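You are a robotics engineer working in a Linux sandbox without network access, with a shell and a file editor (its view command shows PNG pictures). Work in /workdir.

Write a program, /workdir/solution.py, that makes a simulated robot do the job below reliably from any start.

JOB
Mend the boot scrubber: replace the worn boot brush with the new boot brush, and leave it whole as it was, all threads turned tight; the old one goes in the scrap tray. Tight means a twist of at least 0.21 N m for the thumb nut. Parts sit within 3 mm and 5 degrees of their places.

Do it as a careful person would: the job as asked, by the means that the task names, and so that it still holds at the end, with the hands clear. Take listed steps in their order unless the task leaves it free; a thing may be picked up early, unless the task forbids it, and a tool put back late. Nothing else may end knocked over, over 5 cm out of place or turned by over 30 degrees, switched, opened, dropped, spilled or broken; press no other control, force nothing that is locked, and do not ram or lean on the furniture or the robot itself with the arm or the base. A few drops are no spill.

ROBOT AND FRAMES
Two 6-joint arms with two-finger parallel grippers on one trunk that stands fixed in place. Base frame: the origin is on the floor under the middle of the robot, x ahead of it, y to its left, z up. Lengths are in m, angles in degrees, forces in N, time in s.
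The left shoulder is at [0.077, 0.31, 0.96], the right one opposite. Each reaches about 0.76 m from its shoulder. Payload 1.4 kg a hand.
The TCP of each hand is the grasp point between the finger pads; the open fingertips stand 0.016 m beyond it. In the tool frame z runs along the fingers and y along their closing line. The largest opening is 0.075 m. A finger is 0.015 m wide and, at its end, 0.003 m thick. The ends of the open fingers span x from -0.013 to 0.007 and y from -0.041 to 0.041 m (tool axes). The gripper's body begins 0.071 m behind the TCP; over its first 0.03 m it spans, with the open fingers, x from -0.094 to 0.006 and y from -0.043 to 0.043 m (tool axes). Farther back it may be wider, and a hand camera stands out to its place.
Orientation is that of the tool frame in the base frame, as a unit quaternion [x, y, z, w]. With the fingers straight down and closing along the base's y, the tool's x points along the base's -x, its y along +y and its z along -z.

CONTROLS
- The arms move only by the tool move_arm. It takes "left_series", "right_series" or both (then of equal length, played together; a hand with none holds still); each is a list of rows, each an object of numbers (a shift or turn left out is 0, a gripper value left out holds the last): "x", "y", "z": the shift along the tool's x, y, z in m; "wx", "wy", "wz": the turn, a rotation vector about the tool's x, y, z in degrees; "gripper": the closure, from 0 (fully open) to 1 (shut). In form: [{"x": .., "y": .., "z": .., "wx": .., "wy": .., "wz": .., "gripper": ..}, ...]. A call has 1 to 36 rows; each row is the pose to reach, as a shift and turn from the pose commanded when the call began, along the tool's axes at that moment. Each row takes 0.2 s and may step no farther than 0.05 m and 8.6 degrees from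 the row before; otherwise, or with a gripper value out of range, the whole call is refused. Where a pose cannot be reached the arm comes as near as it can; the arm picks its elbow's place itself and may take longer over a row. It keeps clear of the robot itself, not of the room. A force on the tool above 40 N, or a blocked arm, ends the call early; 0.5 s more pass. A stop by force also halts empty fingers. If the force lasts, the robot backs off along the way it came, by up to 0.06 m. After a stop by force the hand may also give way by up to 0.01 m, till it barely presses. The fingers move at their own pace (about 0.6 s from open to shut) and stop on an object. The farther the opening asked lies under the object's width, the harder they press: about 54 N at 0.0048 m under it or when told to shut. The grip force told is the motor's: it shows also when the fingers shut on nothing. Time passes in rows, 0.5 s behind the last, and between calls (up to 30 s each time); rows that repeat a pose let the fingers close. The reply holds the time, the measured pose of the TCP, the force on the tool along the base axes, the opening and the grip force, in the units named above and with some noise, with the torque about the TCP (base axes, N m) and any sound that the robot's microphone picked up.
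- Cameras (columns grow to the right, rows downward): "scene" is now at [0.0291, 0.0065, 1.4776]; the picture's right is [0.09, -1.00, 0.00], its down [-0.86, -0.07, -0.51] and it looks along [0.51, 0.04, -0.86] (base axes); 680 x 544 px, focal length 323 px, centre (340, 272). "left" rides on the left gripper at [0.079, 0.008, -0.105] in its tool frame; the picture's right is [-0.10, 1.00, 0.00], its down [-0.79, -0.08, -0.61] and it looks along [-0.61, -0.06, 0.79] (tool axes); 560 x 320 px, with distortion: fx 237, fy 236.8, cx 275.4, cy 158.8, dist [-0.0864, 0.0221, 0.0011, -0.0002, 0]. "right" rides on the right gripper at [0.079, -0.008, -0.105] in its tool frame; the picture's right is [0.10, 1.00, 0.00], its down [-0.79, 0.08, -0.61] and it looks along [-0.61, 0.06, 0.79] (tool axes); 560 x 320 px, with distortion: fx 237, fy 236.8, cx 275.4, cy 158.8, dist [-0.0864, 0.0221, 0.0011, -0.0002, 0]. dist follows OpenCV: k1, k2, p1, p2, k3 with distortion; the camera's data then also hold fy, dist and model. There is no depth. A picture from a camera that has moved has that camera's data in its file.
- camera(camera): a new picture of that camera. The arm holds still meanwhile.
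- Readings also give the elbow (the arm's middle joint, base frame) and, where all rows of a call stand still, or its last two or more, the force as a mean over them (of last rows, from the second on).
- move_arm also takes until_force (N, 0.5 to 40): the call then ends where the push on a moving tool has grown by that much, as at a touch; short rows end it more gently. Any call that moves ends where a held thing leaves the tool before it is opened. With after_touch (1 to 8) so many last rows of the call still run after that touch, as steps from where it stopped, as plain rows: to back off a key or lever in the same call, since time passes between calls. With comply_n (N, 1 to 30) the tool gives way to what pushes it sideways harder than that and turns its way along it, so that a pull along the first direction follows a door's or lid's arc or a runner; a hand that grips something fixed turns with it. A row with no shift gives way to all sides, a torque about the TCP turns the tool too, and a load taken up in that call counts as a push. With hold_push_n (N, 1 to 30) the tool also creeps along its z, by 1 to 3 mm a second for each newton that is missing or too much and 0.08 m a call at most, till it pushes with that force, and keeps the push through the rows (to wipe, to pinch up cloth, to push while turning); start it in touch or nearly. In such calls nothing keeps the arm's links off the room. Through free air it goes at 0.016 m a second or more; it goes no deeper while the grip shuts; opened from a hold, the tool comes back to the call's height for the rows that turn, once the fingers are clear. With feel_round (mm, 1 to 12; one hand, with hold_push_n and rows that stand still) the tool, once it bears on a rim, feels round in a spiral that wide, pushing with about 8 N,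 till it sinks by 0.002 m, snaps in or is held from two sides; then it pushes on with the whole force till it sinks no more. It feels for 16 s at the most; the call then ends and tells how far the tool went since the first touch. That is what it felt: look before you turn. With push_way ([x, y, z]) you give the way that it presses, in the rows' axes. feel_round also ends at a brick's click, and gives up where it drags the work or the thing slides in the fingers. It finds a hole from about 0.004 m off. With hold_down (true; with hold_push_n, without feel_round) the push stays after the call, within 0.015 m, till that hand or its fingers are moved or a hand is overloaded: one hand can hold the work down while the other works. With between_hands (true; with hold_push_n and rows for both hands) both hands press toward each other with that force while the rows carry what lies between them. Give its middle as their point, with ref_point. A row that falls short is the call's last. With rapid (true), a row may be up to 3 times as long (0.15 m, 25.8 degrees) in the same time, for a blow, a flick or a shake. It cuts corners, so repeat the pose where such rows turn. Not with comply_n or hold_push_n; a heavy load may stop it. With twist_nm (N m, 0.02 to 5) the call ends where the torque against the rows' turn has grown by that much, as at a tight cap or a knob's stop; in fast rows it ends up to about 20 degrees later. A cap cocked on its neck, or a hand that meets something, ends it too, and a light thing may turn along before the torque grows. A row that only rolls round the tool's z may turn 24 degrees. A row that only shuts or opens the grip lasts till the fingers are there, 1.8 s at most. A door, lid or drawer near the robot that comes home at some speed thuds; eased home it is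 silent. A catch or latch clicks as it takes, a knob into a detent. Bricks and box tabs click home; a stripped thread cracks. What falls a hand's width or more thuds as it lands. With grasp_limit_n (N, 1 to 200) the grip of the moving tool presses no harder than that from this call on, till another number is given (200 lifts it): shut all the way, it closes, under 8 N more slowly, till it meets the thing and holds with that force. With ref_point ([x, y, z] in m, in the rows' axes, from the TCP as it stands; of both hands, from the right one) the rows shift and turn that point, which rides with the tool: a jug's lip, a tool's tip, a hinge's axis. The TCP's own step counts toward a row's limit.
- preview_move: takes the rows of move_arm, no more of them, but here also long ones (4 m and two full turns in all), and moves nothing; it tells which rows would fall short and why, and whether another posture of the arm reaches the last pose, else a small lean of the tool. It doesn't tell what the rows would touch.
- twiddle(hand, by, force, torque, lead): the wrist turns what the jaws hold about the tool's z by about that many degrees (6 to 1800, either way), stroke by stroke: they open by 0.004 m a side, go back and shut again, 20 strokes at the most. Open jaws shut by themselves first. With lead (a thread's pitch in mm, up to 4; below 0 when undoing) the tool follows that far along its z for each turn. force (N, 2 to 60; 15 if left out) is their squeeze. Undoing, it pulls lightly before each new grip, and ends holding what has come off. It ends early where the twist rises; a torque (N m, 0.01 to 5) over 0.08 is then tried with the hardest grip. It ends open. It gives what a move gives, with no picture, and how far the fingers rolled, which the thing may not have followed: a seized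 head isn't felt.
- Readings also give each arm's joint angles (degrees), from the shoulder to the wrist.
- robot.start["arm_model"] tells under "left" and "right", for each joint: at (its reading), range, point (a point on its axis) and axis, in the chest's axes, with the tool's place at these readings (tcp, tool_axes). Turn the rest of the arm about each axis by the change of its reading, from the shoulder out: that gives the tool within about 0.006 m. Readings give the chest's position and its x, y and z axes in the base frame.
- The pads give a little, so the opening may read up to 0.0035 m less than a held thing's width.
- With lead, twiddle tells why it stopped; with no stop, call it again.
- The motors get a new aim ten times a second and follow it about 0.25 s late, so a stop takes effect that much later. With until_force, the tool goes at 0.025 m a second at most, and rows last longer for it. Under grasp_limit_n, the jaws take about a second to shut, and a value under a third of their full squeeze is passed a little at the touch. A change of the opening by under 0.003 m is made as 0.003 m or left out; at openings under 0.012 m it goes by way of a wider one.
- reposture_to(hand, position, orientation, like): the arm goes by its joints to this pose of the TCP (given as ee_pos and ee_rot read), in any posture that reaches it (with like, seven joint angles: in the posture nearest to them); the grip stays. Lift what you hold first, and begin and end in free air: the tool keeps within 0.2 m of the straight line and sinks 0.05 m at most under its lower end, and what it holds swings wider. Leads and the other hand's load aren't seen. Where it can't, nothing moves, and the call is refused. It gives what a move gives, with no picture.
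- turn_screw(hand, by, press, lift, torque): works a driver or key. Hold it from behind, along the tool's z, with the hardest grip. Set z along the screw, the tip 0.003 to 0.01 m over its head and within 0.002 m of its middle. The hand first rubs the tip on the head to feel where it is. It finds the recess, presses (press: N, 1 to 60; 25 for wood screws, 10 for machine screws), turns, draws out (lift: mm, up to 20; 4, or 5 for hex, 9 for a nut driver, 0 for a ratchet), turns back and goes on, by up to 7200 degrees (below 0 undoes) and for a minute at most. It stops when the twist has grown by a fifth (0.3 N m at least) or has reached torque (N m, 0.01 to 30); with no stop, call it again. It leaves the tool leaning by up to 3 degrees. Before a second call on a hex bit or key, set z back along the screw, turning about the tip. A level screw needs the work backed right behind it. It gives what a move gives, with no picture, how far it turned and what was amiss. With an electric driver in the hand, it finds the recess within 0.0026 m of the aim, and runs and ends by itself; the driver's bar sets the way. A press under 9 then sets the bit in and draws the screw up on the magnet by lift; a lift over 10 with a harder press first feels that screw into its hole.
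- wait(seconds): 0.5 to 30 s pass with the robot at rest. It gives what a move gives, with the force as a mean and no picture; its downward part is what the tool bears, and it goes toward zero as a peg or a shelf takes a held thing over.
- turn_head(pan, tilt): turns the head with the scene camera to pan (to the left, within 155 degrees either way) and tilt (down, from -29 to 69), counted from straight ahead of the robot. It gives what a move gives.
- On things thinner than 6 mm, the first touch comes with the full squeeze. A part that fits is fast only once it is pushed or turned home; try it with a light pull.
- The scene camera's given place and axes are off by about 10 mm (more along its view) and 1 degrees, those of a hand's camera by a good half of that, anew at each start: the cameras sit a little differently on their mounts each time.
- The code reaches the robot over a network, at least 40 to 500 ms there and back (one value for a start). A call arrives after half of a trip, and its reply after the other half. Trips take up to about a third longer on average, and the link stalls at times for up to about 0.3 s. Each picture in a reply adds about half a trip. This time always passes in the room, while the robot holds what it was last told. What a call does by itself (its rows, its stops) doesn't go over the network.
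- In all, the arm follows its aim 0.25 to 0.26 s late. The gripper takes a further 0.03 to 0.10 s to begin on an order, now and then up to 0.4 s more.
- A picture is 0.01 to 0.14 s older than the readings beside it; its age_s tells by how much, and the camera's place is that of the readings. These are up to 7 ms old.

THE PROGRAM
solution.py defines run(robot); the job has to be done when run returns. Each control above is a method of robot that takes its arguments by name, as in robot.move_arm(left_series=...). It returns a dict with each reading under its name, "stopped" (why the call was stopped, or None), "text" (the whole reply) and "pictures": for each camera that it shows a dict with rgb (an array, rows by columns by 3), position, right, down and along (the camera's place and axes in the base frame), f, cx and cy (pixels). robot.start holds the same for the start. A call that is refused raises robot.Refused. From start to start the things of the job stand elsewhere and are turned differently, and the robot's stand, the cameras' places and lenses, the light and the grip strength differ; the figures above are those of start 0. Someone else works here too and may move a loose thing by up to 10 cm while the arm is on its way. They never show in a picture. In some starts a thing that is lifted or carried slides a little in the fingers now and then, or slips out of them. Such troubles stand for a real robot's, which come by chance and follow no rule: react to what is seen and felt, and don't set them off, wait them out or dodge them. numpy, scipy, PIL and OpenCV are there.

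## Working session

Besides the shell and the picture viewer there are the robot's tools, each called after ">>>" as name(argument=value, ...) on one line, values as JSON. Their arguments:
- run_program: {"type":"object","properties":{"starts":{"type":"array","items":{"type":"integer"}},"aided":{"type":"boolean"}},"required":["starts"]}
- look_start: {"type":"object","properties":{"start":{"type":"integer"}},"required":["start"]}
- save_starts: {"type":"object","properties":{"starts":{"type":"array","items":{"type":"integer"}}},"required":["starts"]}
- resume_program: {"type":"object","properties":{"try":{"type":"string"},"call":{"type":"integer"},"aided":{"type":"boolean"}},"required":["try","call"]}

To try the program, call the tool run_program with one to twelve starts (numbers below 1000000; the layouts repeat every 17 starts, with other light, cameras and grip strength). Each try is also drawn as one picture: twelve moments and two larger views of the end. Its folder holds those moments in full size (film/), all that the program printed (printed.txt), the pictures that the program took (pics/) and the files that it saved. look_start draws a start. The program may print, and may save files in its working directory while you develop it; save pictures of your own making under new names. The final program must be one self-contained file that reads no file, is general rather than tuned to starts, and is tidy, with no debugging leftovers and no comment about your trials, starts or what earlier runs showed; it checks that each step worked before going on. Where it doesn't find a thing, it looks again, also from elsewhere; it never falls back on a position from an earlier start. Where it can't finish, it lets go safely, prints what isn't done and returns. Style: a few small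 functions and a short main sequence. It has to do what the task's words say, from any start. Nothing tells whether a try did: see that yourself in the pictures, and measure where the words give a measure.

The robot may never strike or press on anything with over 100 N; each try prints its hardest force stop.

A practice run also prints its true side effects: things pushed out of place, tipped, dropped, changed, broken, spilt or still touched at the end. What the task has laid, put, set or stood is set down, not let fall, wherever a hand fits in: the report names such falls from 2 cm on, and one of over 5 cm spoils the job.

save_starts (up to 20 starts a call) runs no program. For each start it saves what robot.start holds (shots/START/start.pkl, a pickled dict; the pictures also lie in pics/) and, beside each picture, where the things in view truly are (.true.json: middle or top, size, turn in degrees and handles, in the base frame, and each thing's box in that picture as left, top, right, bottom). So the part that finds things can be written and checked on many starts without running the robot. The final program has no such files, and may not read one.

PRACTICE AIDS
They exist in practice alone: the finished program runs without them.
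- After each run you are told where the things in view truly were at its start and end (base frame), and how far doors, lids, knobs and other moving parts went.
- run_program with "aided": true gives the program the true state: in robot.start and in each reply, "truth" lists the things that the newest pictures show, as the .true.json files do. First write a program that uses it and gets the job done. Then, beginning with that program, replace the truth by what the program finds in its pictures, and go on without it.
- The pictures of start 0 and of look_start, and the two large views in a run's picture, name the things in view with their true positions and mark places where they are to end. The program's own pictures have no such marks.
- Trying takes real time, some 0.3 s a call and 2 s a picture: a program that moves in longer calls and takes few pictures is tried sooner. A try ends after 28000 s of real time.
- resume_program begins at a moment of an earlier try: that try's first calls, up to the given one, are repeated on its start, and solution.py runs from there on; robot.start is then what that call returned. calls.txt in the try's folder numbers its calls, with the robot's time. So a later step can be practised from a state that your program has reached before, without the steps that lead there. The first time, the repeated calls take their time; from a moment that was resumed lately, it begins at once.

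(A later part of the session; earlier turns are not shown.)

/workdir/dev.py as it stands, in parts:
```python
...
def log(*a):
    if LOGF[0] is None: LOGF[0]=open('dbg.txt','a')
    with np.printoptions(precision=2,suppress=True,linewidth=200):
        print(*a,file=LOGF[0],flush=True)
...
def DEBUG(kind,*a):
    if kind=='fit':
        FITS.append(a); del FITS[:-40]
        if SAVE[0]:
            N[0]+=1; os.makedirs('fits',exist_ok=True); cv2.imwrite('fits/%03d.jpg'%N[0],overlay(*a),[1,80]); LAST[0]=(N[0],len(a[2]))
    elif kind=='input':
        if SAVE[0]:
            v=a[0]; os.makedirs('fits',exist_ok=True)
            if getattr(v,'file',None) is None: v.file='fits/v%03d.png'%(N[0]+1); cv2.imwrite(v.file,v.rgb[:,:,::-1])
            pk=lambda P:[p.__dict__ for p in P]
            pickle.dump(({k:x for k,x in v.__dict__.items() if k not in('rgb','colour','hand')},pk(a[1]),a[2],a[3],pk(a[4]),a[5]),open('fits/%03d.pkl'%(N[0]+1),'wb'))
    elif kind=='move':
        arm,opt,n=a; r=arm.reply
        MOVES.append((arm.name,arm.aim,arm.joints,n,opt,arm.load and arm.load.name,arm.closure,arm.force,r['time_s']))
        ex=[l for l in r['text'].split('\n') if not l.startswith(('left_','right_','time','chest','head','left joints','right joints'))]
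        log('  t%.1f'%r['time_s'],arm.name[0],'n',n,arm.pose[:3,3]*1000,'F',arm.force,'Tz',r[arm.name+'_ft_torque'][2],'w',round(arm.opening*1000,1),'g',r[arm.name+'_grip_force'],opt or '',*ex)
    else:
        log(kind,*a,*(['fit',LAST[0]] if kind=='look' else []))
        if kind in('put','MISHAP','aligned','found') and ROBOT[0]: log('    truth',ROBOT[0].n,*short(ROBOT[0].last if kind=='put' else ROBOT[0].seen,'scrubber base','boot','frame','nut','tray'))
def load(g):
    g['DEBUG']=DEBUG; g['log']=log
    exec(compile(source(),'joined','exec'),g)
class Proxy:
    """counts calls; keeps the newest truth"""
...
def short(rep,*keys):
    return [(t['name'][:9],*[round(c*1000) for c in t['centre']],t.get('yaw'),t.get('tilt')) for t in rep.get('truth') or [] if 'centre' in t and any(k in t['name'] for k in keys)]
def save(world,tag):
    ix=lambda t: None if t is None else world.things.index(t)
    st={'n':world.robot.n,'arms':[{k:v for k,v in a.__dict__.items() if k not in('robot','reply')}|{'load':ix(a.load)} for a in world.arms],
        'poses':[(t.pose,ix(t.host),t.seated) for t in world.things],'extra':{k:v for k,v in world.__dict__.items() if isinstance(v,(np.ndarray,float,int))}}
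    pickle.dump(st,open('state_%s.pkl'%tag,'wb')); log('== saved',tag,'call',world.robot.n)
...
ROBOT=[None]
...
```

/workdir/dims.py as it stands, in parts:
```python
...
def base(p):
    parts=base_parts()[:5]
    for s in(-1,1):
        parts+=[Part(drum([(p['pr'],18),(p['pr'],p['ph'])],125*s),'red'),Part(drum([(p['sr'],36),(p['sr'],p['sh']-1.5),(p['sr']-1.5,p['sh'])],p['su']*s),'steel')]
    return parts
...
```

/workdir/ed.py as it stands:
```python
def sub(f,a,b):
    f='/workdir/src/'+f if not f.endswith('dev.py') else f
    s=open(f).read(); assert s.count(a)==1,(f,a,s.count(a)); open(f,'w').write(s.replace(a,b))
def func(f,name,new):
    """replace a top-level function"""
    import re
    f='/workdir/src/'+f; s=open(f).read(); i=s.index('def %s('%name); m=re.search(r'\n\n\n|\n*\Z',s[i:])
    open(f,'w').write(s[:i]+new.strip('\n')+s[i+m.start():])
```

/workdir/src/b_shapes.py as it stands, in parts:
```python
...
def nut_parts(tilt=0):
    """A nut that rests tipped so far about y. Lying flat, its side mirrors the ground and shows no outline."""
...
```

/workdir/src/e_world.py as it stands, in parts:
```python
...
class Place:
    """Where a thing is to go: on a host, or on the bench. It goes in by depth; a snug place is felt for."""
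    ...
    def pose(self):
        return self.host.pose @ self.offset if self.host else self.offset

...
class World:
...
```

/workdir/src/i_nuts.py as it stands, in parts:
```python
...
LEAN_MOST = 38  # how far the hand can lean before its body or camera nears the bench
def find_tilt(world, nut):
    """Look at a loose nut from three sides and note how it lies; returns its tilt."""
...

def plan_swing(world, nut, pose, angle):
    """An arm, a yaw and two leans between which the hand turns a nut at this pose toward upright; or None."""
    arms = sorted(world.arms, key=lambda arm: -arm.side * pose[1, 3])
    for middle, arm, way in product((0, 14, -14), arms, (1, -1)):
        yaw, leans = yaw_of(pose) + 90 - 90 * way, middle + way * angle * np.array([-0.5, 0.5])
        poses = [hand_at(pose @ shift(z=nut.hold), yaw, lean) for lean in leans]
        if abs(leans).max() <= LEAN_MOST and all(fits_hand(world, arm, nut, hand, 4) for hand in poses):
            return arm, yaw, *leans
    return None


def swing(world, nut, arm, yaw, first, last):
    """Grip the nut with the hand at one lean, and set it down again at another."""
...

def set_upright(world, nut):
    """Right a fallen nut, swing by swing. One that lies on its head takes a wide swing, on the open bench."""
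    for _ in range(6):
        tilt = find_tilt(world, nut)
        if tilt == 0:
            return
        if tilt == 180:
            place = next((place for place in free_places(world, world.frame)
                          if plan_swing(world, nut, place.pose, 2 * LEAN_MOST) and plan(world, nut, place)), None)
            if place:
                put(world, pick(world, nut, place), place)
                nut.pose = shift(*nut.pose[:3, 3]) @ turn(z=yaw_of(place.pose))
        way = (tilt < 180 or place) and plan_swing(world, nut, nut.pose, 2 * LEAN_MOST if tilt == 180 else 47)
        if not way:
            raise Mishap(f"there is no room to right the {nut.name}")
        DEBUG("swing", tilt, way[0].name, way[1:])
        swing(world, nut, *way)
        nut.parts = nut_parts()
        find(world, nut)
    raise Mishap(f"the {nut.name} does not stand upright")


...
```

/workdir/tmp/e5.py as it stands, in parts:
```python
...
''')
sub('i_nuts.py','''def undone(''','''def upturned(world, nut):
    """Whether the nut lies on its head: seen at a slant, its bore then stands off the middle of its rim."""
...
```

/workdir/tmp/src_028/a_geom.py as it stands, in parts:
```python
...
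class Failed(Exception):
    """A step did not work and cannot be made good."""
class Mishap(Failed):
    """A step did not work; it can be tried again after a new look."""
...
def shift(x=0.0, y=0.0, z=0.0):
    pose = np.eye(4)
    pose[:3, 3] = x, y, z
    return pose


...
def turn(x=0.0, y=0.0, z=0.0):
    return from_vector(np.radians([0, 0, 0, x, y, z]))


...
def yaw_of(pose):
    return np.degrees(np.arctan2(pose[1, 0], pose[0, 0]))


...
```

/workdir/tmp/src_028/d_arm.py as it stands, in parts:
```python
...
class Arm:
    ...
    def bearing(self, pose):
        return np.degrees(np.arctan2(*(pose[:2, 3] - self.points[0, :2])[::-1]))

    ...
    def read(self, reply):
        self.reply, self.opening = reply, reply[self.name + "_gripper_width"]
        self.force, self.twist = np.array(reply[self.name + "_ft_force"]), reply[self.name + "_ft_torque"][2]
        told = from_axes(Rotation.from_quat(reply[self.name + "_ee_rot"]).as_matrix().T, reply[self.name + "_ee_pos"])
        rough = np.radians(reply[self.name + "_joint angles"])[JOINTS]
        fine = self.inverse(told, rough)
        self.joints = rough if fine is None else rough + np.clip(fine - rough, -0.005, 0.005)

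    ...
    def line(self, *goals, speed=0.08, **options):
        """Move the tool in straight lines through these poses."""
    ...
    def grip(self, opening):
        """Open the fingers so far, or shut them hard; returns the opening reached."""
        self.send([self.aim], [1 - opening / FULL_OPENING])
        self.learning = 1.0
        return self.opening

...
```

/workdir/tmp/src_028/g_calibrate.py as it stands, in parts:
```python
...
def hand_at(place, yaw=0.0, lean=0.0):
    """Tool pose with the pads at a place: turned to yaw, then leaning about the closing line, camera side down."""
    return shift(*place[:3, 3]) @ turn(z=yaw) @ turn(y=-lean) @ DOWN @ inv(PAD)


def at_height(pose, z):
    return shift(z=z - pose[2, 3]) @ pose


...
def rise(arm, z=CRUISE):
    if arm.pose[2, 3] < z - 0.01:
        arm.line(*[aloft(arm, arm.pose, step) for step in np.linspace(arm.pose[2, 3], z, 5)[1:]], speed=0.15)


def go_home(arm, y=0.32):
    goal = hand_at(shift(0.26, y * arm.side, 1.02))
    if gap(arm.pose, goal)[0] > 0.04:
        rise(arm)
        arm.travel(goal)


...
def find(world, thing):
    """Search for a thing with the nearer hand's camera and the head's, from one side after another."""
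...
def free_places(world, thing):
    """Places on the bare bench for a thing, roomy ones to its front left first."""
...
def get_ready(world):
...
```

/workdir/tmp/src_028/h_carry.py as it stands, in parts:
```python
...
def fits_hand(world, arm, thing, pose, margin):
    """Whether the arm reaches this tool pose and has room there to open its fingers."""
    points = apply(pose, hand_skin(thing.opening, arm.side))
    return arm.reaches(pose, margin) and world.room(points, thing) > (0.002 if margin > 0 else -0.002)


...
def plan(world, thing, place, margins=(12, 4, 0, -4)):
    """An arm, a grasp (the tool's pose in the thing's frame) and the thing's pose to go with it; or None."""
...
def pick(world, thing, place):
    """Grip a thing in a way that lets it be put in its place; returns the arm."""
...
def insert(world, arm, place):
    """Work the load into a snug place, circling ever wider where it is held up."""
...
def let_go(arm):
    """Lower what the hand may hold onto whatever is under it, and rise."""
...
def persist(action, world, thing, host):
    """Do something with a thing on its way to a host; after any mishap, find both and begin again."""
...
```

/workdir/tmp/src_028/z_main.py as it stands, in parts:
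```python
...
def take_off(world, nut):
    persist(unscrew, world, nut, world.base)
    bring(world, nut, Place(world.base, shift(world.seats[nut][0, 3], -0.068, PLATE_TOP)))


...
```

```bash
cd /workdir && python - <<'E'
from ed import *
func('i_nuts.py','plan_swing','''
def plan_swing(world, nut, pose, tilt):
    """An arm, a yaw and two leans between which the hand turns a nut at this pose toward upright; or None."""
    arms, half = sorted(world.arms, key=lambda arm: -arm.side * pose[1, 3]), LEAN_MOST if tilt == 180 else 24
    for middle, arm, way in product((0, LEAN_MOST - half, half - LEAN_MOST), arms, (1, -1)):
        yaw, leans = yaw_of(pose) + 90 - 90 * way, (middle - way * half, middle + way * half)
        if all(fits_hand(world, arm, nut, hand_at(pose @ shift(z=nut.hold), yaw, lean), 4) for lean in leans):
            return arm, yaw, *leans
    return None


def make_room(world, nut):
    """Take a nut that lies on its head to the open bench, where the hand can swing widely."""
    for place in free_places(world, world.frame):
        if plan_swing(world, nut, place.pose, 180) and plan(world, nut, place):
            put(world, pick(world, nut, place), place)
            nut.pose = shift(*nut.pose[:3, 3]) @ turn(z=yaw_of(place.pose))
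            return
    raise Failed(f"there is no room to turn the {nut.name} over")
''')
func('i_nuts.py','set_upright','''
def set_upright(world, nut):
    """Right a fallen nut, swing by swing."""
    for _ in range(6):
        tilt = find_tilt(world, nut)
        if tilt == 0:
            return
        if tilt == 180:
            make_room(world, nut)
        way = plan_swing(world, nut, nut.pose, tilt)
        if not way:
            raise Mishap(f"there is no room to right the {nut.name}")
        DEBUG("swing", tilt, way[0].name, way[1:])
        swing(world, nut, *way)
        nut.parts = nut_parts()
        find(world, nut)
    raise Mishap(f"the {nut.name} does not stand upright")
''')
E
python - <<'E'
import re
s=open('/workdir/dev.py').read()
s=s.replace("if kind in('put','MISHAP','aligned','found') and ROBOT[0]","if kind=='lies': log('    truth',[t for t in short(ROBOT[0].seen,'nut')])\n        if kind in('put','MISHAP','aligned','found') and ROBOT[0]")
open('/workdir/dev.py','w').write(s)
E
cat > solution.py <<'E'
import sys,pickle,traceback; sys.path.insert(0,'/workdir')
import dev; dev.load(globals())
def run(robot):
    pickle.dump(robot.start,open('start.pkl','wb')); w=World(dev.Proxy(robot)); dev.ROBOT[0]=w.robot
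    rng=np.random.default_rng(int(robot.start['left_ee_pos'][1]*1e5))
    get_ready(w); nut=w.nuts[int(rng.integers(2))]; take_off(w,nut); dev.save(w,'1')
    park=Place(w.base, shift(w.seats[nut][0, 3], -0.068, PLATE_TOP))
    for k in range(6):
        log('===== cycle',k,w.robot.n)
        try:
            arm=pick(w,nut,park); rise(arm,BENCH+0.1)
            spot=w.base.pose@shift(w.seats[nut][0,3]*rng.uniform(.95,1.1),-0.06 if k%2 else -0.13,0.075 if k%2 else .06)
            yaw=arm.bearing(spot)+rng.uniform(-40,40)
            arm.line(at_height(hand_at(spot,yaw,20),BENCH+.1),hand_at(spot,yaw,rng.uniform(25,45))@turn(x=rng.uniform(-10,10)))
            arm.grip(nut.opening); nut.pose=arm.pose@inv(arm.grasp); arm.load=None
            first=[True]
            def act(world,thing):
                if first.pop() if first else False: raise Mishap('dropped for the test')
                put(w,pick(w,nut,park),park)
            persist(act,w,nut,w.base); log('CYCLE OK',nut.mishaps)
        except Exception as e: log('FAILED',repr(e),traceback.format_exc()[-600:]); break
    pickle.dump(dev.MOVES,open('moves.pkl','wb'))
    for a in w.arms: let_go(a); go_home(a)
E
```

```text
(no output)
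```

>>> run_program(starts=[0,2,4,8,13,15], aided=true)

```text
start 0: the program ran to its end; ended at 544 s after 317 calls; force stops 0; side effects: none; picture: runs/029_start0/film.png
truly, at the start (base frame, m): scrubber base middle [0.438, -0.03, 0.819], turned -102.0 degrees; new boot brush middle [0.424, 0.309, 0.802], turned -112.0 degrees; scraper frame middle [0.438, -0.03, 0.828], turned -102.0 degrees; thumb nut middle [0.464, 0.093, 0.828], turned -102.0 degrees; thumb nut middle [0.412, -0.152, 0.828], turned -102.0 degrees; worn boot brush middle [0.438, -0.03, 0.818], turned -102.0 degrees; scrap top [0.442, -0.294, 0.784], turned -91.0 degrees; scrap tray middle [0.442, -0.294, 0.795], turned -91.0 degrees; right bench drawer middle [0.456, -0.237, 0.662], slid to 0.0 (shut 0.0, open 0.33); middle bench drawer middle [0.456, 0.27, 0.662], slid to 0.0 (shut 0.0, open 0.33)
truly, at the end (base frame, m): scrubber base middle [0.437, -0.03, 0.819], turned -102.0 degrees; new boot brush middle [0.424, 0.309, 0.802], turned -112.0 degrees; scraper frame middle [0.438, -0.03, 0.828], turned -102.0 degrees; thumb nut middle [0.463, 0.092, 0.828], turned -102.0 degrees; thumb nut middle [0.294, -0.131, 0.792], turned -112.0 degrees; worn boot brush middle [0.437, -0.03, 0.818], turned -102.0 degrees; scrap top [0.442, -0.294, 0.784], turned -91.0 degrees; scrap tray middle [0.442, -0.294, 0.795], turned -91.0 degrees; right bench drawer middle [0.456, -0.237, 0.662], slid to 0.0 (shut 0.0, open 0.33); sole brush middle [0.6, -0.43, 0.797], turned -70.0 degrees; middle bench drawer middle [0.456, 0.27, 0.662], slid to 0.0 (shut 0.0, open 0.33)
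truly, parts that move: right bench drawer slides from 0 (shut) to 330 (open) mm: 0 at the start, 0 to 0 on the way, 0 at the end; middle bench drawer slides from 0 (shut) to 330 (open) mm: 0 at the start, 0 to 0 on the way, 0 at the end; left bench drawer slides from 0 (shut) to 330 (open) mm: 0 at the start, 0 to 0 on the way, 0 at the end; left small cupboard door turns from 0 (shut) to 112 (open) degrees: 0 at the start, 0 to 0 on the way, 0 at the end; right small cupboard door turns from 0 (shut) to 112 (open) degrees: 0 at the start, 0 to 0 on the way, 0 at the end
Trying again: dropped for the test.
Trying again: dropped for the test.
Trying again: dropped for the test.
Trying again: there is no room to right the right nut.
Trying again: there is no room to right the right nut.
Trying again: there is no room to right the right nut.
Trying again: there is no room to right the right nut.
Trying again: there is no room to right the right nut.
Trying again: there is no room to right the right nut.
Trying again: there is no room to right the right nut.
Trying again: there is no room to right the right nut.
Trying again: there is no room to right the right nut.

start 2: the program ran to its end; ended at 420 s after 268 calls; force stops 0; side effects: none; picture: runs/029_start2/film.png
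truly, at the start (base frame, m): scrubber base middle [0.399, 0.114, 0.819], turned -91.0 degrees; new boot brush middle [0.426, 0.403, 0.802], turned 35.0 degrees; scraper frame middle [0.399, 0.114, 0.828], turned -91.0 degrees; thumb nut middle [0.402, 0.239, 0.828], turned -91.0 degrees; thumb nut middle [0.396, -0.011, 0.828], turned -91.0 degrees; worn boot brush middle [0.399, 0.114, 0.818], turned -91.0 degrees; scrap top [0.37, -0.197, 0.784], turned -84.0 degrees; scrap tray middle [0.37, -0.197, 0.795], turned -84.0 degrees; sole brush middle [0.55, -0.33, 0.797], turned -70.0 degrees; right bench drawer middle [0.406, -0.137, 0.662], slid to 0.0 (shut 0.0, open 0.33); steel water bowl middle [0.73, -0.355, 0.813], turned -90.0 degrees; scrubber leaflet middle [0.645, 0.079, 0.913], turned -88.0 degrees; middle bench drawer middle [0.406, 0.37, 0.662], slid to 0.0 (shut 0.0, open 0.33); olive duster middle [0.606, 0.484, 0.793], its own corners [[0.668, 0.546, 0.781], [0.549, 0.525, 0.782], [0.549, 0.455, 0.782], [0.67, 0.449, 0.782]], 36% lying open
truly, at the end (base frame, m): scrubber base middle [0.399, 0.114, 0.819], turned -91.0 degrees; new boot brush middle [0.426, 0.403, 0.802], turned 35.0 degrees; scraper frame middle [0.399, 0.114, 0.828], turned -91.0 degrees; thumb nut middle [0.288, 0.228, 0.795], turned -98.0 degrees; thumb nut middle [0.396, -0.011, 0.828], turned -91.0 degrees; worn boot brush middle [0.399, 0.114, 0.818], turned -91.0 degrees; scrap top [0.37, -0.197, 0.784], turned -84.0 degrees; scrap tray middle [0.37, -0.197, 0.795], turned -84.0 degrees; sole brush middle [0.55, -0.33, 0.797], turned -70.0 degrees; middle bench drawer middle [0.406, 0.37, 0.662], slid to 0.0 (shut 0.0, open 0.33); right bench drawer middle [0.406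, -0.137, 0.662], slid to 0.0 (shut 0.0, open 0.33)
truly, parts that move: right bench drawer slides from 0 (shut) to 330 (open) mm: 0 at the start, 0 to 0 on the way, 0 at the end; middle bench drawer slides from 0 (shut) to 330 (open) mm: 0 at the start, 0 to 0 on the way, 0 at the end; left small cupboard door turns from 0 (shut) to 112 (open) degrees: 0 at the start, 0 to 0 on the way, 0 at the end; right small cupboard door turns from 0 (shut) to 112 (open) degrees: 0 at the start, 0 to 0 on the way, -0 at the end
Trying again: dropped for the test.
Trying again: dropped for the test.
Trying again: dropped for the test.
Trying again: the left nut is not clearly seen.
Trying again: a place is out of reach.
Trying again: a place is out of reach.
Trying again: a place is out of reach.
Trying again: a place is out of reach.
Trying again: a place is out of reach.
Trying again: a place is out of reach.
Trying again: a place is out of reach.
Trying again: a place is out of reach.

start 4: the program ran to its end; ended at 729 s after 399 calls; force stops 0; side effects: none; picture: runs/029_start4/film.png
truly, at the start (base frame, m): scrubber base middle [0.506, 0.064, 0.819], turned -100.0 degrees; new boot brush middle [0.563, 0.328, 0.802], turned -22.0 degrees; scraper frame middle [0.506, 0.064, 0.828], turned -100.0 degrees; thumb nut middle [0.527, 0.187, 0.828], turned -100.0 degrees; thumb nut middle [0.486, -0.06, 0.828], turned -100.0 degrees; worn boot brush middle [0.506, 0.064, 0.818], turned -100.0 degrees; scrap top [0.474, -0.292, 0.784], turned -92.0 degrees; scrap tray middle [0.474, -0.292, 0.795], turned -92.0 degrees; right bench drawer middle [0.506, -0.187, 0.662], slid to 0.0 (shut 0.0, open 0.33); middle bench drawer middle [0.506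, 0.32, 0.662], slid to 0.0 (shut 0.0, open 0.33)
truly, at the end (base frame, m): scrubber base middle [0.506, 0.064, 0.819], turned -100.0 degrees; new boot brush middle [0.563, 0.328, 0.802], turned -22.0 degrees; scraper frame middle [0.506, 0.064, 0.828], turned -100.0 degrees; thumb nut middle [0.527, 0.187, 0.828], turned -100.0 degrees; thumb nut middle [0.441, -0.044, 0.811], turned -78.0 degrees; worn boot brush middle [0.506, 0.064, 0.818], turned -100.0 degrees; scrap top [0.474, -0.292, 0.784], turned -92.0 degrees; scrap tray middle [0.474, -0.292, 0.795], turned -92.0 degrees; middle bench drawer middle [0.506, 0.32, 0.662], slid to 0.0 (shut 0.0, open 0.33)
truly, parts that move: right bench drawer slides from 0 (shut) to 330 (open) mm: 0 at the start, 0 to 0 on the way, 0 at the end; middle bench drawer slides from 0 (shut) to 330 (open) mm: 0 at the start, 0 to 0 on the way, 0 at the end; left small cupboard door turns from 0 (shut) to 112 (open) degrees: 0 at the start, 0 to 0 on the way, 0 at the end; right small cupboard door turns from 0 (shut) to 112 (open) degrees: 0 at the start, 0 to 0 on the way, 0 at the end; left bench drawer slides from 0 (shut) to 330 (open) mm: 0 at the start, 0 to 0 on the way, 0 at the end
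Trying again: dropped for the test.
Trying again: the fingers missed the right nut.
Trying again: the right nut has moved.
Trying again: dropped for the test.
Trying again: dropped for the test.
Trying again: dropped for the test.
Trying again: a place is out of reach.
Trying again: a place is out of reach.
Trying again: a place is out of reach.
Trying again: a place is out of reach.
Trying again: a place is out of reach.
Trying again: a place is out of reach.
Trying again: a place is out of reach.
Trying again: a place is out of reach.
Trying again: a place is out of reach.

start 8: the program ran to its end; ended at 530 s after 292 calls; force stops 0; side effects: none; picture: runs/029_start8/film.png
truly, at the start (base frame, m): scrubber base middle [0.513, 0.036, 0.819], turned -96.0 degrees; new boot brush middle [0.467, 0.331, 0.802], turned -40.0 degrees; scraper frame middle [0.513, 0.036, 0.828], turned -96.0 degrees; thumb nut middle [0.527, 0.16, 0.828], turned -96.0 degrees; thumb nut middle [0.5, -0.088, 0.828], turned -96.0 degrees; worn boot brush middle [0.513, 0.036, 0.818], turned -96.0 degrees; scrap top [0.475, -0.252, 0.784], turned -88.0 degrees; scrap tray middle [0.475, -0.252, 0.795], turned -88.0 degrees; middle bench drawer middle [0.506, 0.32, 0.662], slid to 0.0 (shut 0.0, open 0.33); right bench drawer middle [0.506, -0.187, 0.662], slid to 0.0 (shut 0.0, open 0.33)
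truly, at the end (base frame, m): scrubber base middle [0.513, 0.036, 0.819], turned -96.0 degrees; new boot brush middle [0.467, 0.331, 0.802], turned -40.0 degrees; scraper frame middle [0.513, 0.036, 0.828], turned -96.0 degrees; thumb nut middle [0.477, 0.159, 0.811], turned -130.0 degrees; thumb nut middle [0.499, -0.088, 0.828], turned -96.0 degrees; worn boot brush middle [0.513, 0.036, 0.818], turned -96.0 degrees; scrap top [0.475, -0.252, 0.784], turned -88.0 degrees; scrap tray middle [0.475, -0.252, 0.795], turned -88.0 degrees; middle bench drawer middle [0.506, 0.32, 0.662], slid to 0.0 (shut 0.0, open 0.33)
truly, parts that move: middle bench drawer slides from 0 (shut) to 330 (open) mm: 0 at the start, 0 to 0 on the way, 0 at the end; right bench drawer slides from 0 (shut) to 330 (open) mm: 0 at the start, 0 to 0 on the way, 0 at the end; left small cupboard door turns from 0 (shut) to 112 (open) degrees: 0 at the start, 0 to 0 on the way, 0 at the end; right small cupboard door turns from 0 (shut) to 112 (open) degrees: 0 at the start, 0 to 0 on the way, 0 at the end
Trying again: dropped for the test.
Trying again: dropped for the test.
Trying again: there is no room to right the left nut.
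Trying again: there is no room to right the left nut.
Trying again: the left nut is not clearly seen.
Trying again: the left nut is not where it was.
Trying again: the left nut is not clearly seen.
Trying again: the left nut is not where it was.
Trying again: the left nut is not clearly seen.
Trying again: the left nut is not where it was.
Trying again: the left nut is not clearly seen.

start 13: the program ran to its end; ended at 556 s after 290 calls; force stops 0; side effects: none; picture: runs/029_start13/film.png
truly, at the start (base frame, m): scrubber base middle [0.511, 0.021, 0.819], turned -82.0 degrees; new boot brush middle [0.498, 0.281, 0.802], turned -161.0 degrees; scraper frame middle [0.511, 0.021, 0.828], turned -82.0 degrees; thumb nut middle [0.493, 0.145, 0.828], turned -82.0 degrees; thumb nut middle [0.529, -0.103, 0.828], turned -82.0 degrees; worn boot brush middle [0.511, 0.021, 0.818], turned -82.0 degrees; scrap top [0.462, -0.251, 0.784], turned -90.0 degrees; scrap tray middle [0.462, -0.251, 0.795], turned -90.0 degrees; right bench drawer middle [0.506, -0.187, 0.662], slid to 0.0 (shut 0.0, open 0.33)
truly, at the end (base frame, m): scrubber base middle [0.511, 0.021, 0.819], turned -82.0 degrees; new boot brush middle [0.498, 0.281, 0.802], turned -161.0 degrees; scraper frame middle [0.511, 0.021, 0.828], turned -82.0 degrees; thumb nut middle [0.376, 0.109, 0.795], turned 177.0 degrees; thumb nut middle [0.529, -0.102, 0.828], turned -82.0 degrees; worn boot brush middle [0.511, 0.021, 0.818], turned -82.0 degrees; scrap top [0.462, -0.251, 0.784], turned -90.0 degrees; scrap tray middle [0.462, -0.251, 0.795], turned -90.0 degrees; middle bench drawer middle [0.506, 0.32, 0.662], slid to 0.0 (shut 0.0, open 0.33)
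truly, parts that move: right bench drawer slides from 0 (shut) to 330 (open) mm: 0 at the start, 0 to 0 on the way, 0 at the end; middle bench drawer slides from 0 (shut) to 330 (open) mm: 0 at the start, 0 to 0 on the way, 0 at the end; left small cupboard door turns from 0 (shut) to 112 (open) degrees: 0 at the start, 0 to 0 on the way, 0 at the end; right small cupboard door turns from 0 (shut) to 112 (open) degrees: 0 at the start, 0 to 0 on the way, 0 at the end
Trying again: dropped for the test.
Trying again: the left nut is not where it was.
Trying again: the fingers missed the left nut.
Trying again: the left nut has moved.
Trying again: the left nut has moved.
Trying again: the left nut is not where it was.
Trying again: the left nut is not clearly seen.
Trying again: the left nut is not where it was.
Trying again: the left nut is not where it was.
Trying again: the left nut is not where it was.

start 15: the program ran to its end; ended at 614 s after 426 calls; force stops 0; side effects: none; picture: runs/029_start15/film.png
truly, at the start (base frame, m): scrubber base middle [0.532, 0.142, 0.819], turned -104.0 degrees; new boot brush middle [0.519, 0.381, 0.802], turned 168.0 degrees; scraper frame middle [0.532, 0.142, 0.828], turned -104.0 degrees; thumb nut middle [0.563, 0.263, 0.828], turned -104.0 degrees; thumb nut middle [0.502, 0.021, 0.828], turned -104.0 degrees; worn boot brush middle [0.532, 0.142, 0.818], turned -104.0 degrees; scrap top [0.526, -0.2, 0.784], turned -91.0 degrees; scrap tray middle [0.526, -0.2, 0.795], turned -91.0 degrees
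truly, at the end (base frame, m): scrubber base middle [0.532, 0.142, 0.819], turned -104.0 degrees; new boot brush middle [0.519, 0.381, 0.802], turned 168.0 degrees; scraper frame middle [0.533, 0.142, 0.828], turned -104.0 degrees; thumb nut middle [0.516, 0.265, 0.811], turned -35.0 degrees; thumb nut middle [0.502, 0.021, 0.828], turned -104.0 degrees; worn boot brush middle [0.532, 0.142, 0.818], turned -104.0 degrees; scrap top [0.526, -0.2, 0.784], turned -91.0 degrees; scrap tray middle [0.526, -0.2, 0.795], turned -91.0 degrees
truly, parts that move: middle bench drawer slides from 0 (shut) to 330 (open) mm: 0 at the start, 0 to 0 on the way, 0 at the end; left small cupboard door turns from 0 (shut) to 112 (open) degrees: 0 at the start, 0 to 0 on the way, 0 at the end; right bench drawer slides from 0 (shut) to 330 (open) mm: 0 at the start, 0 to 0 on the way, 0 at the end; right small cupboard door turns from 0 (shut) to 112 (open) degrees: 0 at the start, 0 to 0 on the way, 0 at the end
Trying again: dropped for the test.
Trying again: dropped for the test.
Trying again: dropped for the test.
Trying again: dropped for the test.
Trying again: dropped for the test.
Trying again: dropped for the test.
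Trying again: a place is out of reach.
Trying again: a place is out of reach.
Trying again: a place is out of reach.
Trying again: a place is out of reach.
Trying again: a place is out of reach.
Trying again: a place is out of reach.
Trying again: a place is out of reach.
Trying again: a place is out of reach.
Trying again: a place is out of reach.
```

```bash
cd /workdir && cat > ls.sh <<'E'
#!/bin/bash
# the story of the drop cycles
sed -n '/===== cycle/,$p' runs/$1/dbg.txt | grep -a "=====\|^lies\|truth \[\|^swing\|MISHAP\|CYCLE\|FAILED" | sed "s/'thumb nut', //g; s/np.float64//g; s/([0-9]*, -*[0-9]*, 828, [-0-9.]*, 0),* *//" | awk '{k=$0; sub(/^lies.*/,"lies",k); print}' | cut -c1-${2:-150} | head -${3:-24}
E
chmod +x ls.sh; for s in 0 2 4; do echo "#### $s"; ./ls.sh 029_start$s 150 $((s==4?34:20)); done
```

```text
#### 0
===== cycle 0 120
MISHAP dropped for the test
lies [((0, 0), [1.0, 0.84, 1.0]), ((47, 180), [0.56, 0.82, 0.73]), ((180, 0), [0.7, 0.7, 0.7]), ((47, 240), [0.62, 0.61, 0.8])]
    truth [(290, -120, 788, -109.0, 0)]
CYCLE OK 1
===== cycle 1 167
MISHAP dropped for the test
lies [((0, 0), [1.0, 0.88, 0.89]), ((180, 0), [0.64, 0.64, 0.5]), ((47, 180), [0.48, 0.43, 0.53]), ((47, 150), [0.41, 0.49, 0.53])]
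    truth [(346, -134, 807, -88.0, 0)]
CYCLE OK 1
===== cycle 2 213
MISHAP dropped for the test
lies [((47, 240), [0.9, 0.97, 0.81]), ((47, 210), [0.7, 0.97, 0.8]), ((47, 270), [0.82, 0.63, 0.82]), ((47, 180), [0.85, 0.62, 0.78])]
    truth [(294, -131, 792, -112.0, 47)]
MISHAP there is no room to right the right nut
lies [((47, 60), [0.9, 0.97, 0.62]), ((47, 30), [0.7, 1.0, 0.76]), ((47, 90), [0.78, 0.67, 0.82]), ((47, 0), [0.79, 0.54, 0.92])]
    truth [(294, -131, 792, -112.0, 47)]
MISHAP there is no room to right the right nut
lies [((47, 60), [0.98, 0.97, 0.85]), ((47, 30), [0.95, 0.97, 0.78]), ((47, 0), [0.85, 0.76, 0.95]), ((47, 330), [0.87, 0.68, 0.7])]
    truth [(294, -131, 792, -112.0, 47)]
#### 2
===== cycle 0 118
MISHAP dropped for the test
lies [((0, 0), [1.0, 1.0, 0.96]), ((180, 0), [0.71, 0.67, 0.67]), ((47, 210), [0.61, 0.47, 0.65]), ((47, 180), [0.53, 0.56, 0.64])]
    truth [(279, 250, 788, -90.0, 0), ]
CYCLE OK 1
===== cycle 1 165
MISHAP dropped for the test
lies [((0, 0), [1.0, 0.92, 0.96]), ((180, 0), [0.71, 0.7, 0.65]), ((47, 210), [0.45, 0.5, 0.55]), ((47, 180), [0.35, 0.56, 0.54])]
    truth [(345, 229, 807, -121.0, 0), ]
CYCLE OK 1
===== cycle 2 211
MISHAP dropped for the test
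lies [((0, 0), [0.0, 0.0, 0.0]), ((180, 0), [0.0, 0.0, 0.0]), ((47, 0), [0.0, 0.0, 0.0]), ((47, 30), [0.0, 0.0, 0.0])]
    truth [(288, 228, 795, -98.0, 90), ]
MISHAP the left nut is not clearly seen
MISHAP a place is out of reach
MISHAP a place is out of reach
MISHAP a place is out of reach
MISHAP a place is out of reach
MISHAP a place is out of reach
#### 4
===== cycle 0 118
MISHAP dropped for the test
lies [((180, 0), [1.0, 1.0, 1.0]), ((0, 0), [0.76, 0.75, 0.79]), ((47, 30), [0.55, 0.47, 0.52]), ((47, 180), [0.57, 0.44, 0.51])]
    truth [(374, 5, 788, 40.0, 180)]
MISHAP the fingers missed the right nut
lies [((180, 0), [0.93, 0.89, 0.89]), ((0, 0), [0.69, 0.73, 0.77]), ((90, 0), [0.62, 0.52, 0.41]), ((90, 150), [0.58, 0.36, 0.59])]
    truth [(373, 8, 789, 18.0, 176)]
swing 180 left ((89.99999999999999), 38, -38)
lies [((0, 0), [0.88, 1.0, 1.0]), ((180, 0), [0.65, 0.69, 0.72]), ((47, 300), [0.48, 0.51, 0.73]), ((47, 330), [0.52, 0.53, 0.65])]
    truth [(407, 445, 788, -44.0, 0)]
MISHAP the right nut has moved
lies [((0, 0), [0.89, 0.84, 0.88]), ((180, 0), [0.68, 0.77, 0.76]), ((47, 180), [0.45, 0.56, 0.78]), ((90, 0), [0.54, 0.41, 0.61])]
    truth [(353, 366, 788, -43.0, 0)]
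CYCLE OK 3
===== cycle 1 257
MISHAP dropped for the test
lies [((0, 0), [0.88, 0.92, 0.92]), ((180, 0), [0.7, 0.65, 0.45]), ((47, 150), [0.41, 0.49, 0.55]), ((90, 180), [0.54, 0.37, 0.52])]
    truth [(428, -32, 807, -66.0, 0)]
CYCLE OK 1
===== cycle 2 309
MISHAP dropped for the test
lies [((0, 0), [1.0, 0.96, 0.96]), ((180, 0), [0.71, 0.7, 0.7]), ((47, 120), [0.5, 0.78, 0.65]), ((47, 180), [0.56, 0.63, 0.68])]
    truth [(344, -34, 788, -73.0, 0)]
CYCLE OK 1
===== cycle 3 359
MISHAP dropped for the test
MISHAP a place is out of reach
MISHAP a place is out of reach
MISHAP a place is out of reach
MISHAP a place is out of reach
MISHAP a place is out of reach
MISHAP a place is out of reach
MISHAP a place is out of reach
MISHAP a place is out of reach
```

```bash
cd /workdir && for s in 8 13 15; do echo "#### $s"; ./ls.sh 029_start$s 150 30; done
```

```text
#### 8
===== cycle 0 121
MISHAP dropped for the test
lies [((0, 0), [1.0, 1.0, 1.0]), ((180, 0), [0.7, 0.68, 0.7]), ((47, 180), [0.55, 0.57, 0.66]), ((47, 150), [0.46, 0.66, 0.63])]
    truth [(406, 172, 788, -110.0, 0), ]
CYCLE OK 1
===== cycle 1 167
MISHAP dropped for the test
lies [((90, 0), [0.39, 0.82, 0.38]), ((47, 60), [0.44, 0.58, 0.43]), ((90, 120), [0.47, 0.4, 0.5]), ((90, 150), [0.37, 0.44, 0.52])]
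    truth [(477, 159, 811, -130.0, 47), ]
MISHAP there is no room to right the left nut
lies [((47, 0), [0.92, 0.83, 0.53]), ((47, 30), [0.95, 0.79, 0.48]), ((47, 330), [0.61, 0.4, 0.49]), ((90, 60), [0.72, 0.29, 0.27])]
    truth [(477, 159, 811, -130.0, 47), ]
MISHAP there is no room to right the left nut
lies [((47, 60), [0.0, 0.19, 0.0]), ((90, 210), [0.03, 0.11, 0.05]), ((0, 0), [0.0, 0.18, 0.0]), ((47, 180), [0.0, 0.1, 0.08])]
    truth [(477, 159, 811, -130.0, 47), ]
MISHAP the left nut is not clearly seen
lies [((0, 0), [0.17, 0.09, 0.96]), ((47, 60), [0.11, 0.39, 0.52]), ((180, 0), [0.17, 0.12, 0.65]), ((47, 0), [0.06, 0.46, 0.42])]
    truth [(477, 159, 811, -130.0, 47), ]
MISHAP the left nut is not where it was
lies [((47, 0), [0.38, 0.38, 0.45]), ((0, 0), [0.1, 0.09, 1.0]), ((47, 30), [0.15, 0.48, 0.39]), ((47, 60), [0.36, 0.14, 0.5])]
    truth [(477, 159, 811, -130.0, 47), ]
MISHAP the left nut is not clearly seen
lies [((0, 0), [0.09, 0.13, 1.0]), ((47, 30), [0.06, 0.48, 0.46]), ((47, 90), [0.42, 0.12, 0.44]), ((47, 0), [0.09, 0.37, 0.45])]
    truth [(477, 159, 811, -130.0, 47), ]
MISHAP the left nut is not where it was
lies [((47, 0), [0.35, 0.44, 0.41]), ((0, 0), [0.05, 0.08, 1.0]), ((47, 30), [0.06, 0.39, 0.48]), ((47, 60), [0.32, 0.11, 0.5])]
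    truth [(477, 159, 811, -130.0, 47), ]
MISHAP the left nut is not clearly seen
lies [((0, 0), [0.14, 0.12, 1.0]), ((47, 0), [0.29, 0.41, 0.44]), ((47, 60), [0.44, 0.06, 0.5]), ((180, 0), [0.18, 0.12, 0.65])]
    truth [(477, 159, 811, -130.0, 47), ]
#### 13
===== cycle 0 120
MISHAP dropped for the test
lies [((0, 0), [0.08, 0.92, 0.96]), ((47, 270), [0.39, 0.45, 0.29]), ((47, 210), [0.08, 0.42, 0.43]), ((47, 300), [0.11, 0.36, 0.45])]
    truth [(376, 109, 795, 177.0, 90), ]
MISHAP the left nut is not where it was
lies [((0, 0), [0.09, 0.17, 1.0]), ((180, 0), [0.11, 0.22, 0.67]), ((47, 0), [0.32, 0.08, 0.53]), ((90, 240), [0.11, 0.43, 0.38])]
    truth [(376, 109, 795, 177.0, 90), ]
MISHAP the fingers missed the left nut
lies [((0, 0), [0.14, 0.17, 0.92]), ((47, 30), [0.52, 0.09, 0.44]), ((180, 0), [0.17, 0.18, 0.67]), ((47, 0), [0.4, 0.1, 0.44])]
    truth [(376, 109, 795, 177.0, 90), ]
MISHAP the left nut has moved
lies [((0, 0), [0.13, 0.21, 0.96]), ((47, 30), [0.48, 0.16, 0.46]), ((180, 0), [0.18, 0.17, 0.67]), ((47, 300), [0.11, 0.41, 0.48])]
    truth [(376, 109, 795, 177.0, 90), ]
MISHAP the left nut has moved
lies [((180, 0), [0.17, 0.18, 0.67]), ((0, 0), [0.14, 0.12, 0.73]), ((47, 30), [0.48, 0.06, 0.4]), ((47, 0), [0.35, 0.1, 0.48])]
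    truth [(376, 109, 795, 177.0, 90), ]
MISHAP the left nut is not where it was
lies [((90, 60), [0.13, 0.09, 0.12]), ((47, 180), [0.14, 0.0, 0.1]), ((90, 240), [0.13, 0.05, 0.06]), ((47, 270), [0.12, 0.0, 0.1])]
    truth [(376, 109, 795, 177.0, 90), ]
MISHAP the left nut is not clearly seen
lies [((0, 0), [0.0, 1.0, 0.13]), ((180, 0), [0.0, 0.59, 0.18]), ((47, 300), [0.0, 0.39, 0.14]), ((47, 30), [0.0, 0.52, 0.0])]
    truth [(376, 109, 795, 177.0, 90), ]
MISHAP the left nut is not where it was
lies [((0, 0), [0.12, 0.96, 0.21]), ((47, 270), [0.3, 0.45, 0.37]), ((90, 330), [0.41, 0.32, 0.33]), ((47, 180), [0.11, 0.52, 0.38])]
    truth [(376, 109, 795, 177.0, 90), ]
MISHAP the left nut is not where it was
lies [((0, 0), [0.09, 0.17, 0.92]), ((180, 0), [0.18, 0.25, 0.63]), ((47, 0), [0.27, 0.12, 0.52]), ((47, 330), [0.06, 0.46, 0.38])]
    truth [(376, 109, 795, 177.0, 90), ]
MISHAP the left nut is not where it was
FAILED Failed('the left nut is not in its place') Traceback (most recent call last):
#### 15
===== cycle 0 145
MISHAP dropped for the test
lies [((0, 0), [1.0, 1.0, 0.96]), ((180, 0), [0.7, 0.68, 0.7]), ((90, 240), [0.57, 0.39, 0.69]), ((90, 180), [0.43, 0.59, 0.54])]
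    truth [(443, 289, 788, -58.0, 0), ]
CYCLE OK 1
===== cycle 1 194
MISHAP dropped for the test
lies [((0, 0), [0.96, 0.96, 1.0]), ((180, 0), [0.68, 0.73, 0.68]), ((47, 180), [0.42, 0.49, 0.56]), ((47, 210), [0.57, 0.35, 0.49])]
    truth [(510, 275, 807, -57.0, 0), ]
CYCLE OK 1
===== cycle 2 244
MISHAP dropped for the test
lies [((0, 0), [0.92, 1.0, 1.0]), ((180, 0), [0.67, 0.74, 0.71]), ((47, 210), [0.55, 0.61, 0.69]), ((47, 150), [0.37, 0.79, 0.55])]
    truth [(449, 293, 788, -64.0, 0), ]
CYCLE OK 1
===== cycle 3 291
MISHAP dropped for the test
lies [((0, 0), [0.96, 1.0, 1.0]), ((180, 0), [0.68, 0.68, 0.68]), ((47, 150), [0.52, 0.51, 0.56]), ((47, 180), [0.49, 0.51, 0.59])]
    truth [(513, 277, 807, -33.0, 0), ]
CYCLE OK 1
===== cycle 4 339
MISHAP dropped for the test
lies [((0, 0), [1.0, 1.0, 1.0]), ((180, 0), [0.71, 0.67, 0.71]), ((47, 210), [0.56, 0.59, 0.57]), ((90, 210), [0.6, 0.42, 0.66])]
    truth [(445, 287, 788, -24.0, 0), ]
CYCLE OK 1
===== cycle 5 388
MISHAP dropped for the test
MISHAP a place is out of reach
MISHAP a place is out of reach
MISHAP a place is out of reach
```

```bash
cd /workdir && for s in 2 4 13 15 8; do echo "#### $s"; python - <<E
L=open('runs/029_start$s/dbg.txt').read().split('\n')
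i=max(k for k,l in enumerate(L) if 'dropped for' in l)
n=0; prev=''
for l in L[i:]:
    if l.startswith('look'): prev=l
    if l.startswith('cand') and 'nut' in prev and float(l.split()[2])>.36 : print(l,prev[prev.index('fit'):]); n+=1
    elif l.startswith('  t') and ' n ' in l: print(l[:48]); n+=1
    elif l.startswith(('MISHAP','lies')): print(l[:60]); n+=1
    if n>19: break
E
done
```

```text
#### 2
MISHAP dropped for the test
  t328.7 l n 4 [278.33 228.65 904.93] F [ 0.   0
  t330.3 l n 5 [338.77 135.83 962.56] F [-5.8  3
  t333.1 l n 5 [218.99 247.92 967.41] F [ 3.4 -2
cand 0 0.43 0.5 [374.62 326.79 779.98] fit (475, 18)
cand 0 0.43 0.0 [432.12 361.48 780.  ] fit (475, 18)
cand 0.0183 0.53 0.0 [348.91 137.93 798.3 ] fit (476, 20)
cand 0.0183 0.45 0.0 [413.2  359.98 798.3 ] fit (476, 20)
cand 0.0183 0.45 0.42 [363.2  325.28 798.3 ] fit (503, 24)
cand 0.0183 0.38 0.0 [321.96 153.88 798.3 ] fit (503, 24)
cand 0.04 0.47 0.39 [391.09 351.6  820.02] fit (519, 18)
cand 0.04 0.37 0.07 [293.33  97.31 820.  ] fit (520, 14)
cand 0.06 0.46 0.36 [304.93 175.9  839.94] fit (545, 23)
cand 0.06 0.38 0.05 [280.04 109.22 840.  ] fit (546, 19)
cand 0.06 0.37 0.0 [418.62 207.2  840.  ] fit (547, 14)
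  t341.1 l n 13 [ 255.69  605.74 1025.06] F [-0.
  t342.0 r n 2 [ 259.59 -380.26 1026.2 ] F [-3.7
cand 0 0.58 0.8 [721.07 152.74 779.99] fit (557, 10)
cand 0 0.55 0.5 [ 529.1  -324.95  779.96] fit (573, 12)
cand 0 0.53 0.0 [423. 376. 780.] fit (573, 12)
#### 4
MISHAP dropped for the test
  t670.6 r n 4 [419.26 -54.62 905.5 ] F [-0.2 -0
  t673.7 r n 11 [ 256.65 -320.19 1029.69] F [3.9
  t676.6 l n 10 [439.96  97.21 963.27] F [-7.2  
  t681.1 l n 10 [ 263.81  320.92 1030.41] F [ 3.
  t683.8 r n 9 [368.42 -95.79 965.27] F [-1.5 -1
cand 0.0183 0.41 0.48 [444.71 -46.46 798.31] fit (1034, 26)
cand 0.04 0.37 0.0 [ 528.14 -100.    820.  ] fit (1038, 14)
cand 0.06 0.41 0.15 [592.46  12.84 839.98] fit (1051, 12)
  t689.1 l n 10 [ 255.62  602.01 1025.25] F [-2.
  t692.2 r n 11 [ 259.06 -380.24 1028.53] F [ 3.
cand 0 0.75 0.0 [561. 199. 780.] fit (1052, 18)
cand 0 0.63 0.9 [839.81  72.41 779.98] fit (1063, 10)
cand 0 0.54 0.0 [540. 364. 780.] fit (1063, 10)
cand 0 0.53 0.6 [ 662.8  -362.68  780.02] fit (1081, 11)
cand 0 0.53 0.0 [648. 319. 780.] fit (1081, 11)
cand 0 0.53 0.64 [ 269.38 -402.2   779.99] fit (1105, 14)
cand 0.0183 0.75 0.0 [549.  193.  798.3] fit (1105, 14)
cand 0.0183 0.61 0.82 [818.25  70.48 798.28] fit (1120, 13)
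cand 0.0183 0.54 0.0 [633.  313.  798.3] fit (1120, 13)
#### 13
MISHAP dropped for the test
  t223.7 l n 4 [358.59 139.15 906.42] F [-0.7 -0
  t225.5 l n 6 [446.22  63.77 966.78] F [-1.6  2
  t228.5 l n 7 [302.09 164.87 969.05] F [ 4.  -3
cand 0 0.49 0.38 [412.23 267.35 779.99] fit (115, 18)
cand 0 0.46 0.58 [374.75 107.4  779.98] fit (142, 23)
cand 0 0.42 0.0 [472.54 271.56 780.  ] fit (142, 23)
cand 0.0183 0.49 0.21 [402.08 262.38 798.3 ] fit (169, 25)
cand 0.0183 0.48 0.0 [452.26  -0.09 798.3 ] fit (169, 25)
cand 0.0183 0.45 0.0 [455.62 270.31 798.3 ] fit (169, 25)
cand 0.0183 0.41 0.64 [364.94 115.78 798.24] fit (196, 26)
cand 0.0183 0.39 0.0 [445.2   37.68 798.3 ] fit (196, 26)
cand 0.04 0.48 0.5 [436.65 268.45 820.01] fit (211, 11)
cand 0.04 0.4 0.0 [469.95 277.75 820.  ] fit (211, 11)
cand 0.06 0.49 0.3 [409.62  36.63 840.02] fit (236, 21)
  t239.0 l n 15 [ 256.48  603.94 1025.75] F [ 0.
  t240.0 r n 2 [ 256.68 -379.24 1025.25] F [-2.4
cand 0 0.68 0.0 [ 561. -110.  780.] fit (237, 13)
cand 0 0.61 0.6 [836.57 109.38 779.99] fit (241, 10)
cand 0 0.59 0.0 [573. 313. 780.] fit (241, 10)
#### 15
MISHAP dropped for the test
  t572.2 l n 4 [491.26 280.82 906.33] F [-1.3 -0
  t573.9 l n 5 [458.28 169.32 966.06] F [-6.4  3
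  t576.5 l n 4 [429.75 282.77 964.67] F [5.2 0.5
cand 0 0.54 0.0 [595.19 391.31 780.  ] fit (1064, 38)
cand 0 0.48 0.0 [473.37 410.57 780.  ] fit (1064, 38)
cand 0 0.41 0.29 [427.86 395.6  780.  ] fit (1088, 18)
cand 0 0.4 0.0 [559.45 396.59 780.  ] fit (1088, 18)
cand 0.0183 0.56 0.0 [577.85 383.05 798.3 ] fit (1088, 18)
cand 0.0183 0.39 0.08 [423.4  392.85 798.31] fit (1089, 25)
cand 0.04 0.6 0.57 [547.88 381.34 819.98] fit (1108, 13)
cand 0.04 0.55 0.59 [453.92 397.08 820.  ] fit (1125, 22)
cand 0.04 0.48 0.42 [507.32 384.35 819.99] fit (1139, 12)
cand 0.06 0.37 0.29 [446.49 227.54 840.01] fit (1141, 17)
cand 0.06 0.37 0.0 [428.33 165.38 840.  ] fit (1142, 15)
  t584.3 l n 12 [ 258.22  601.15 1027.72] F [-1.
  t585.3 r n 2 [ 257.71 -379.01 1026.03] F [-2.7
cand 0 0.62 0.0 [591. 394. 780.] fit (1143, 13)
cand 0 0.61 0.5 [ 304.   -336.27  780.02] fit (1163, 12)
cand 0 0.57 0.0 [480. 409. 780.] fit (1163, 12)
#### 8
MISHAP dropped for the test
  t281.4 l n 4 [460.71 185.81 907.12] F [-3.1  1
  t282.9 l n 5 [450.44  84.49 965.27] F [-6.8  5
  t285.3 l n 4 [401.52 202.75 967.01] F [ 4.9 -1
cand 0 0.46 0.0 [532.33 316.66 780.  ] fit (283, 38)
cand 0.0183 0.48 0.0 [516.42 313.85 798.3 ] fit (283, 38)
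cand 0.0183 0.38 0.33 [481.47 168.71 798.3 ] fit (284, 21)
cand 0.0183 0.38 0.0 [445.77  92.61 798.3 ] fit (284, 21)
cand 0.04 0.51 0.57 [496.78 309.07 819.99] fit (307, 14)
cand 0.04 0.46 0.8 [410.48 373.34 819.99] fit (320, 12)
cand 0.04 0.4 0.0 [432.92 104.49 820.  ] fit (320, 12)
cand 0.04 0.37 0.64 [443.77 350.08 820.  ] fit (321, 11)
cand 0.06 0.43 0.27 [417.87 124.2  839.99] fit (348, 37)
cand 0.06 0.4 0.0 [416.64  55.78 840.  ] fit (349, 12)
  t290.9 l n 6 [377.27 308.51 905.75] F [4.8 0.7
  t294.2 l n 8 [353.08 417.92 905.35] F [ 1.9 -0
  t296.7 l n 4 [339.33 358.66 905.66] F [4.5 1.5
lies [((90, 0), [0.39, 0.82, 0.38]), ((47, 60), [0.44, 0.58,
MISHAP there is no room to right the left nut
  t300.4 l n 10 [452.6   84.59 964.85] F [-8.7  
```

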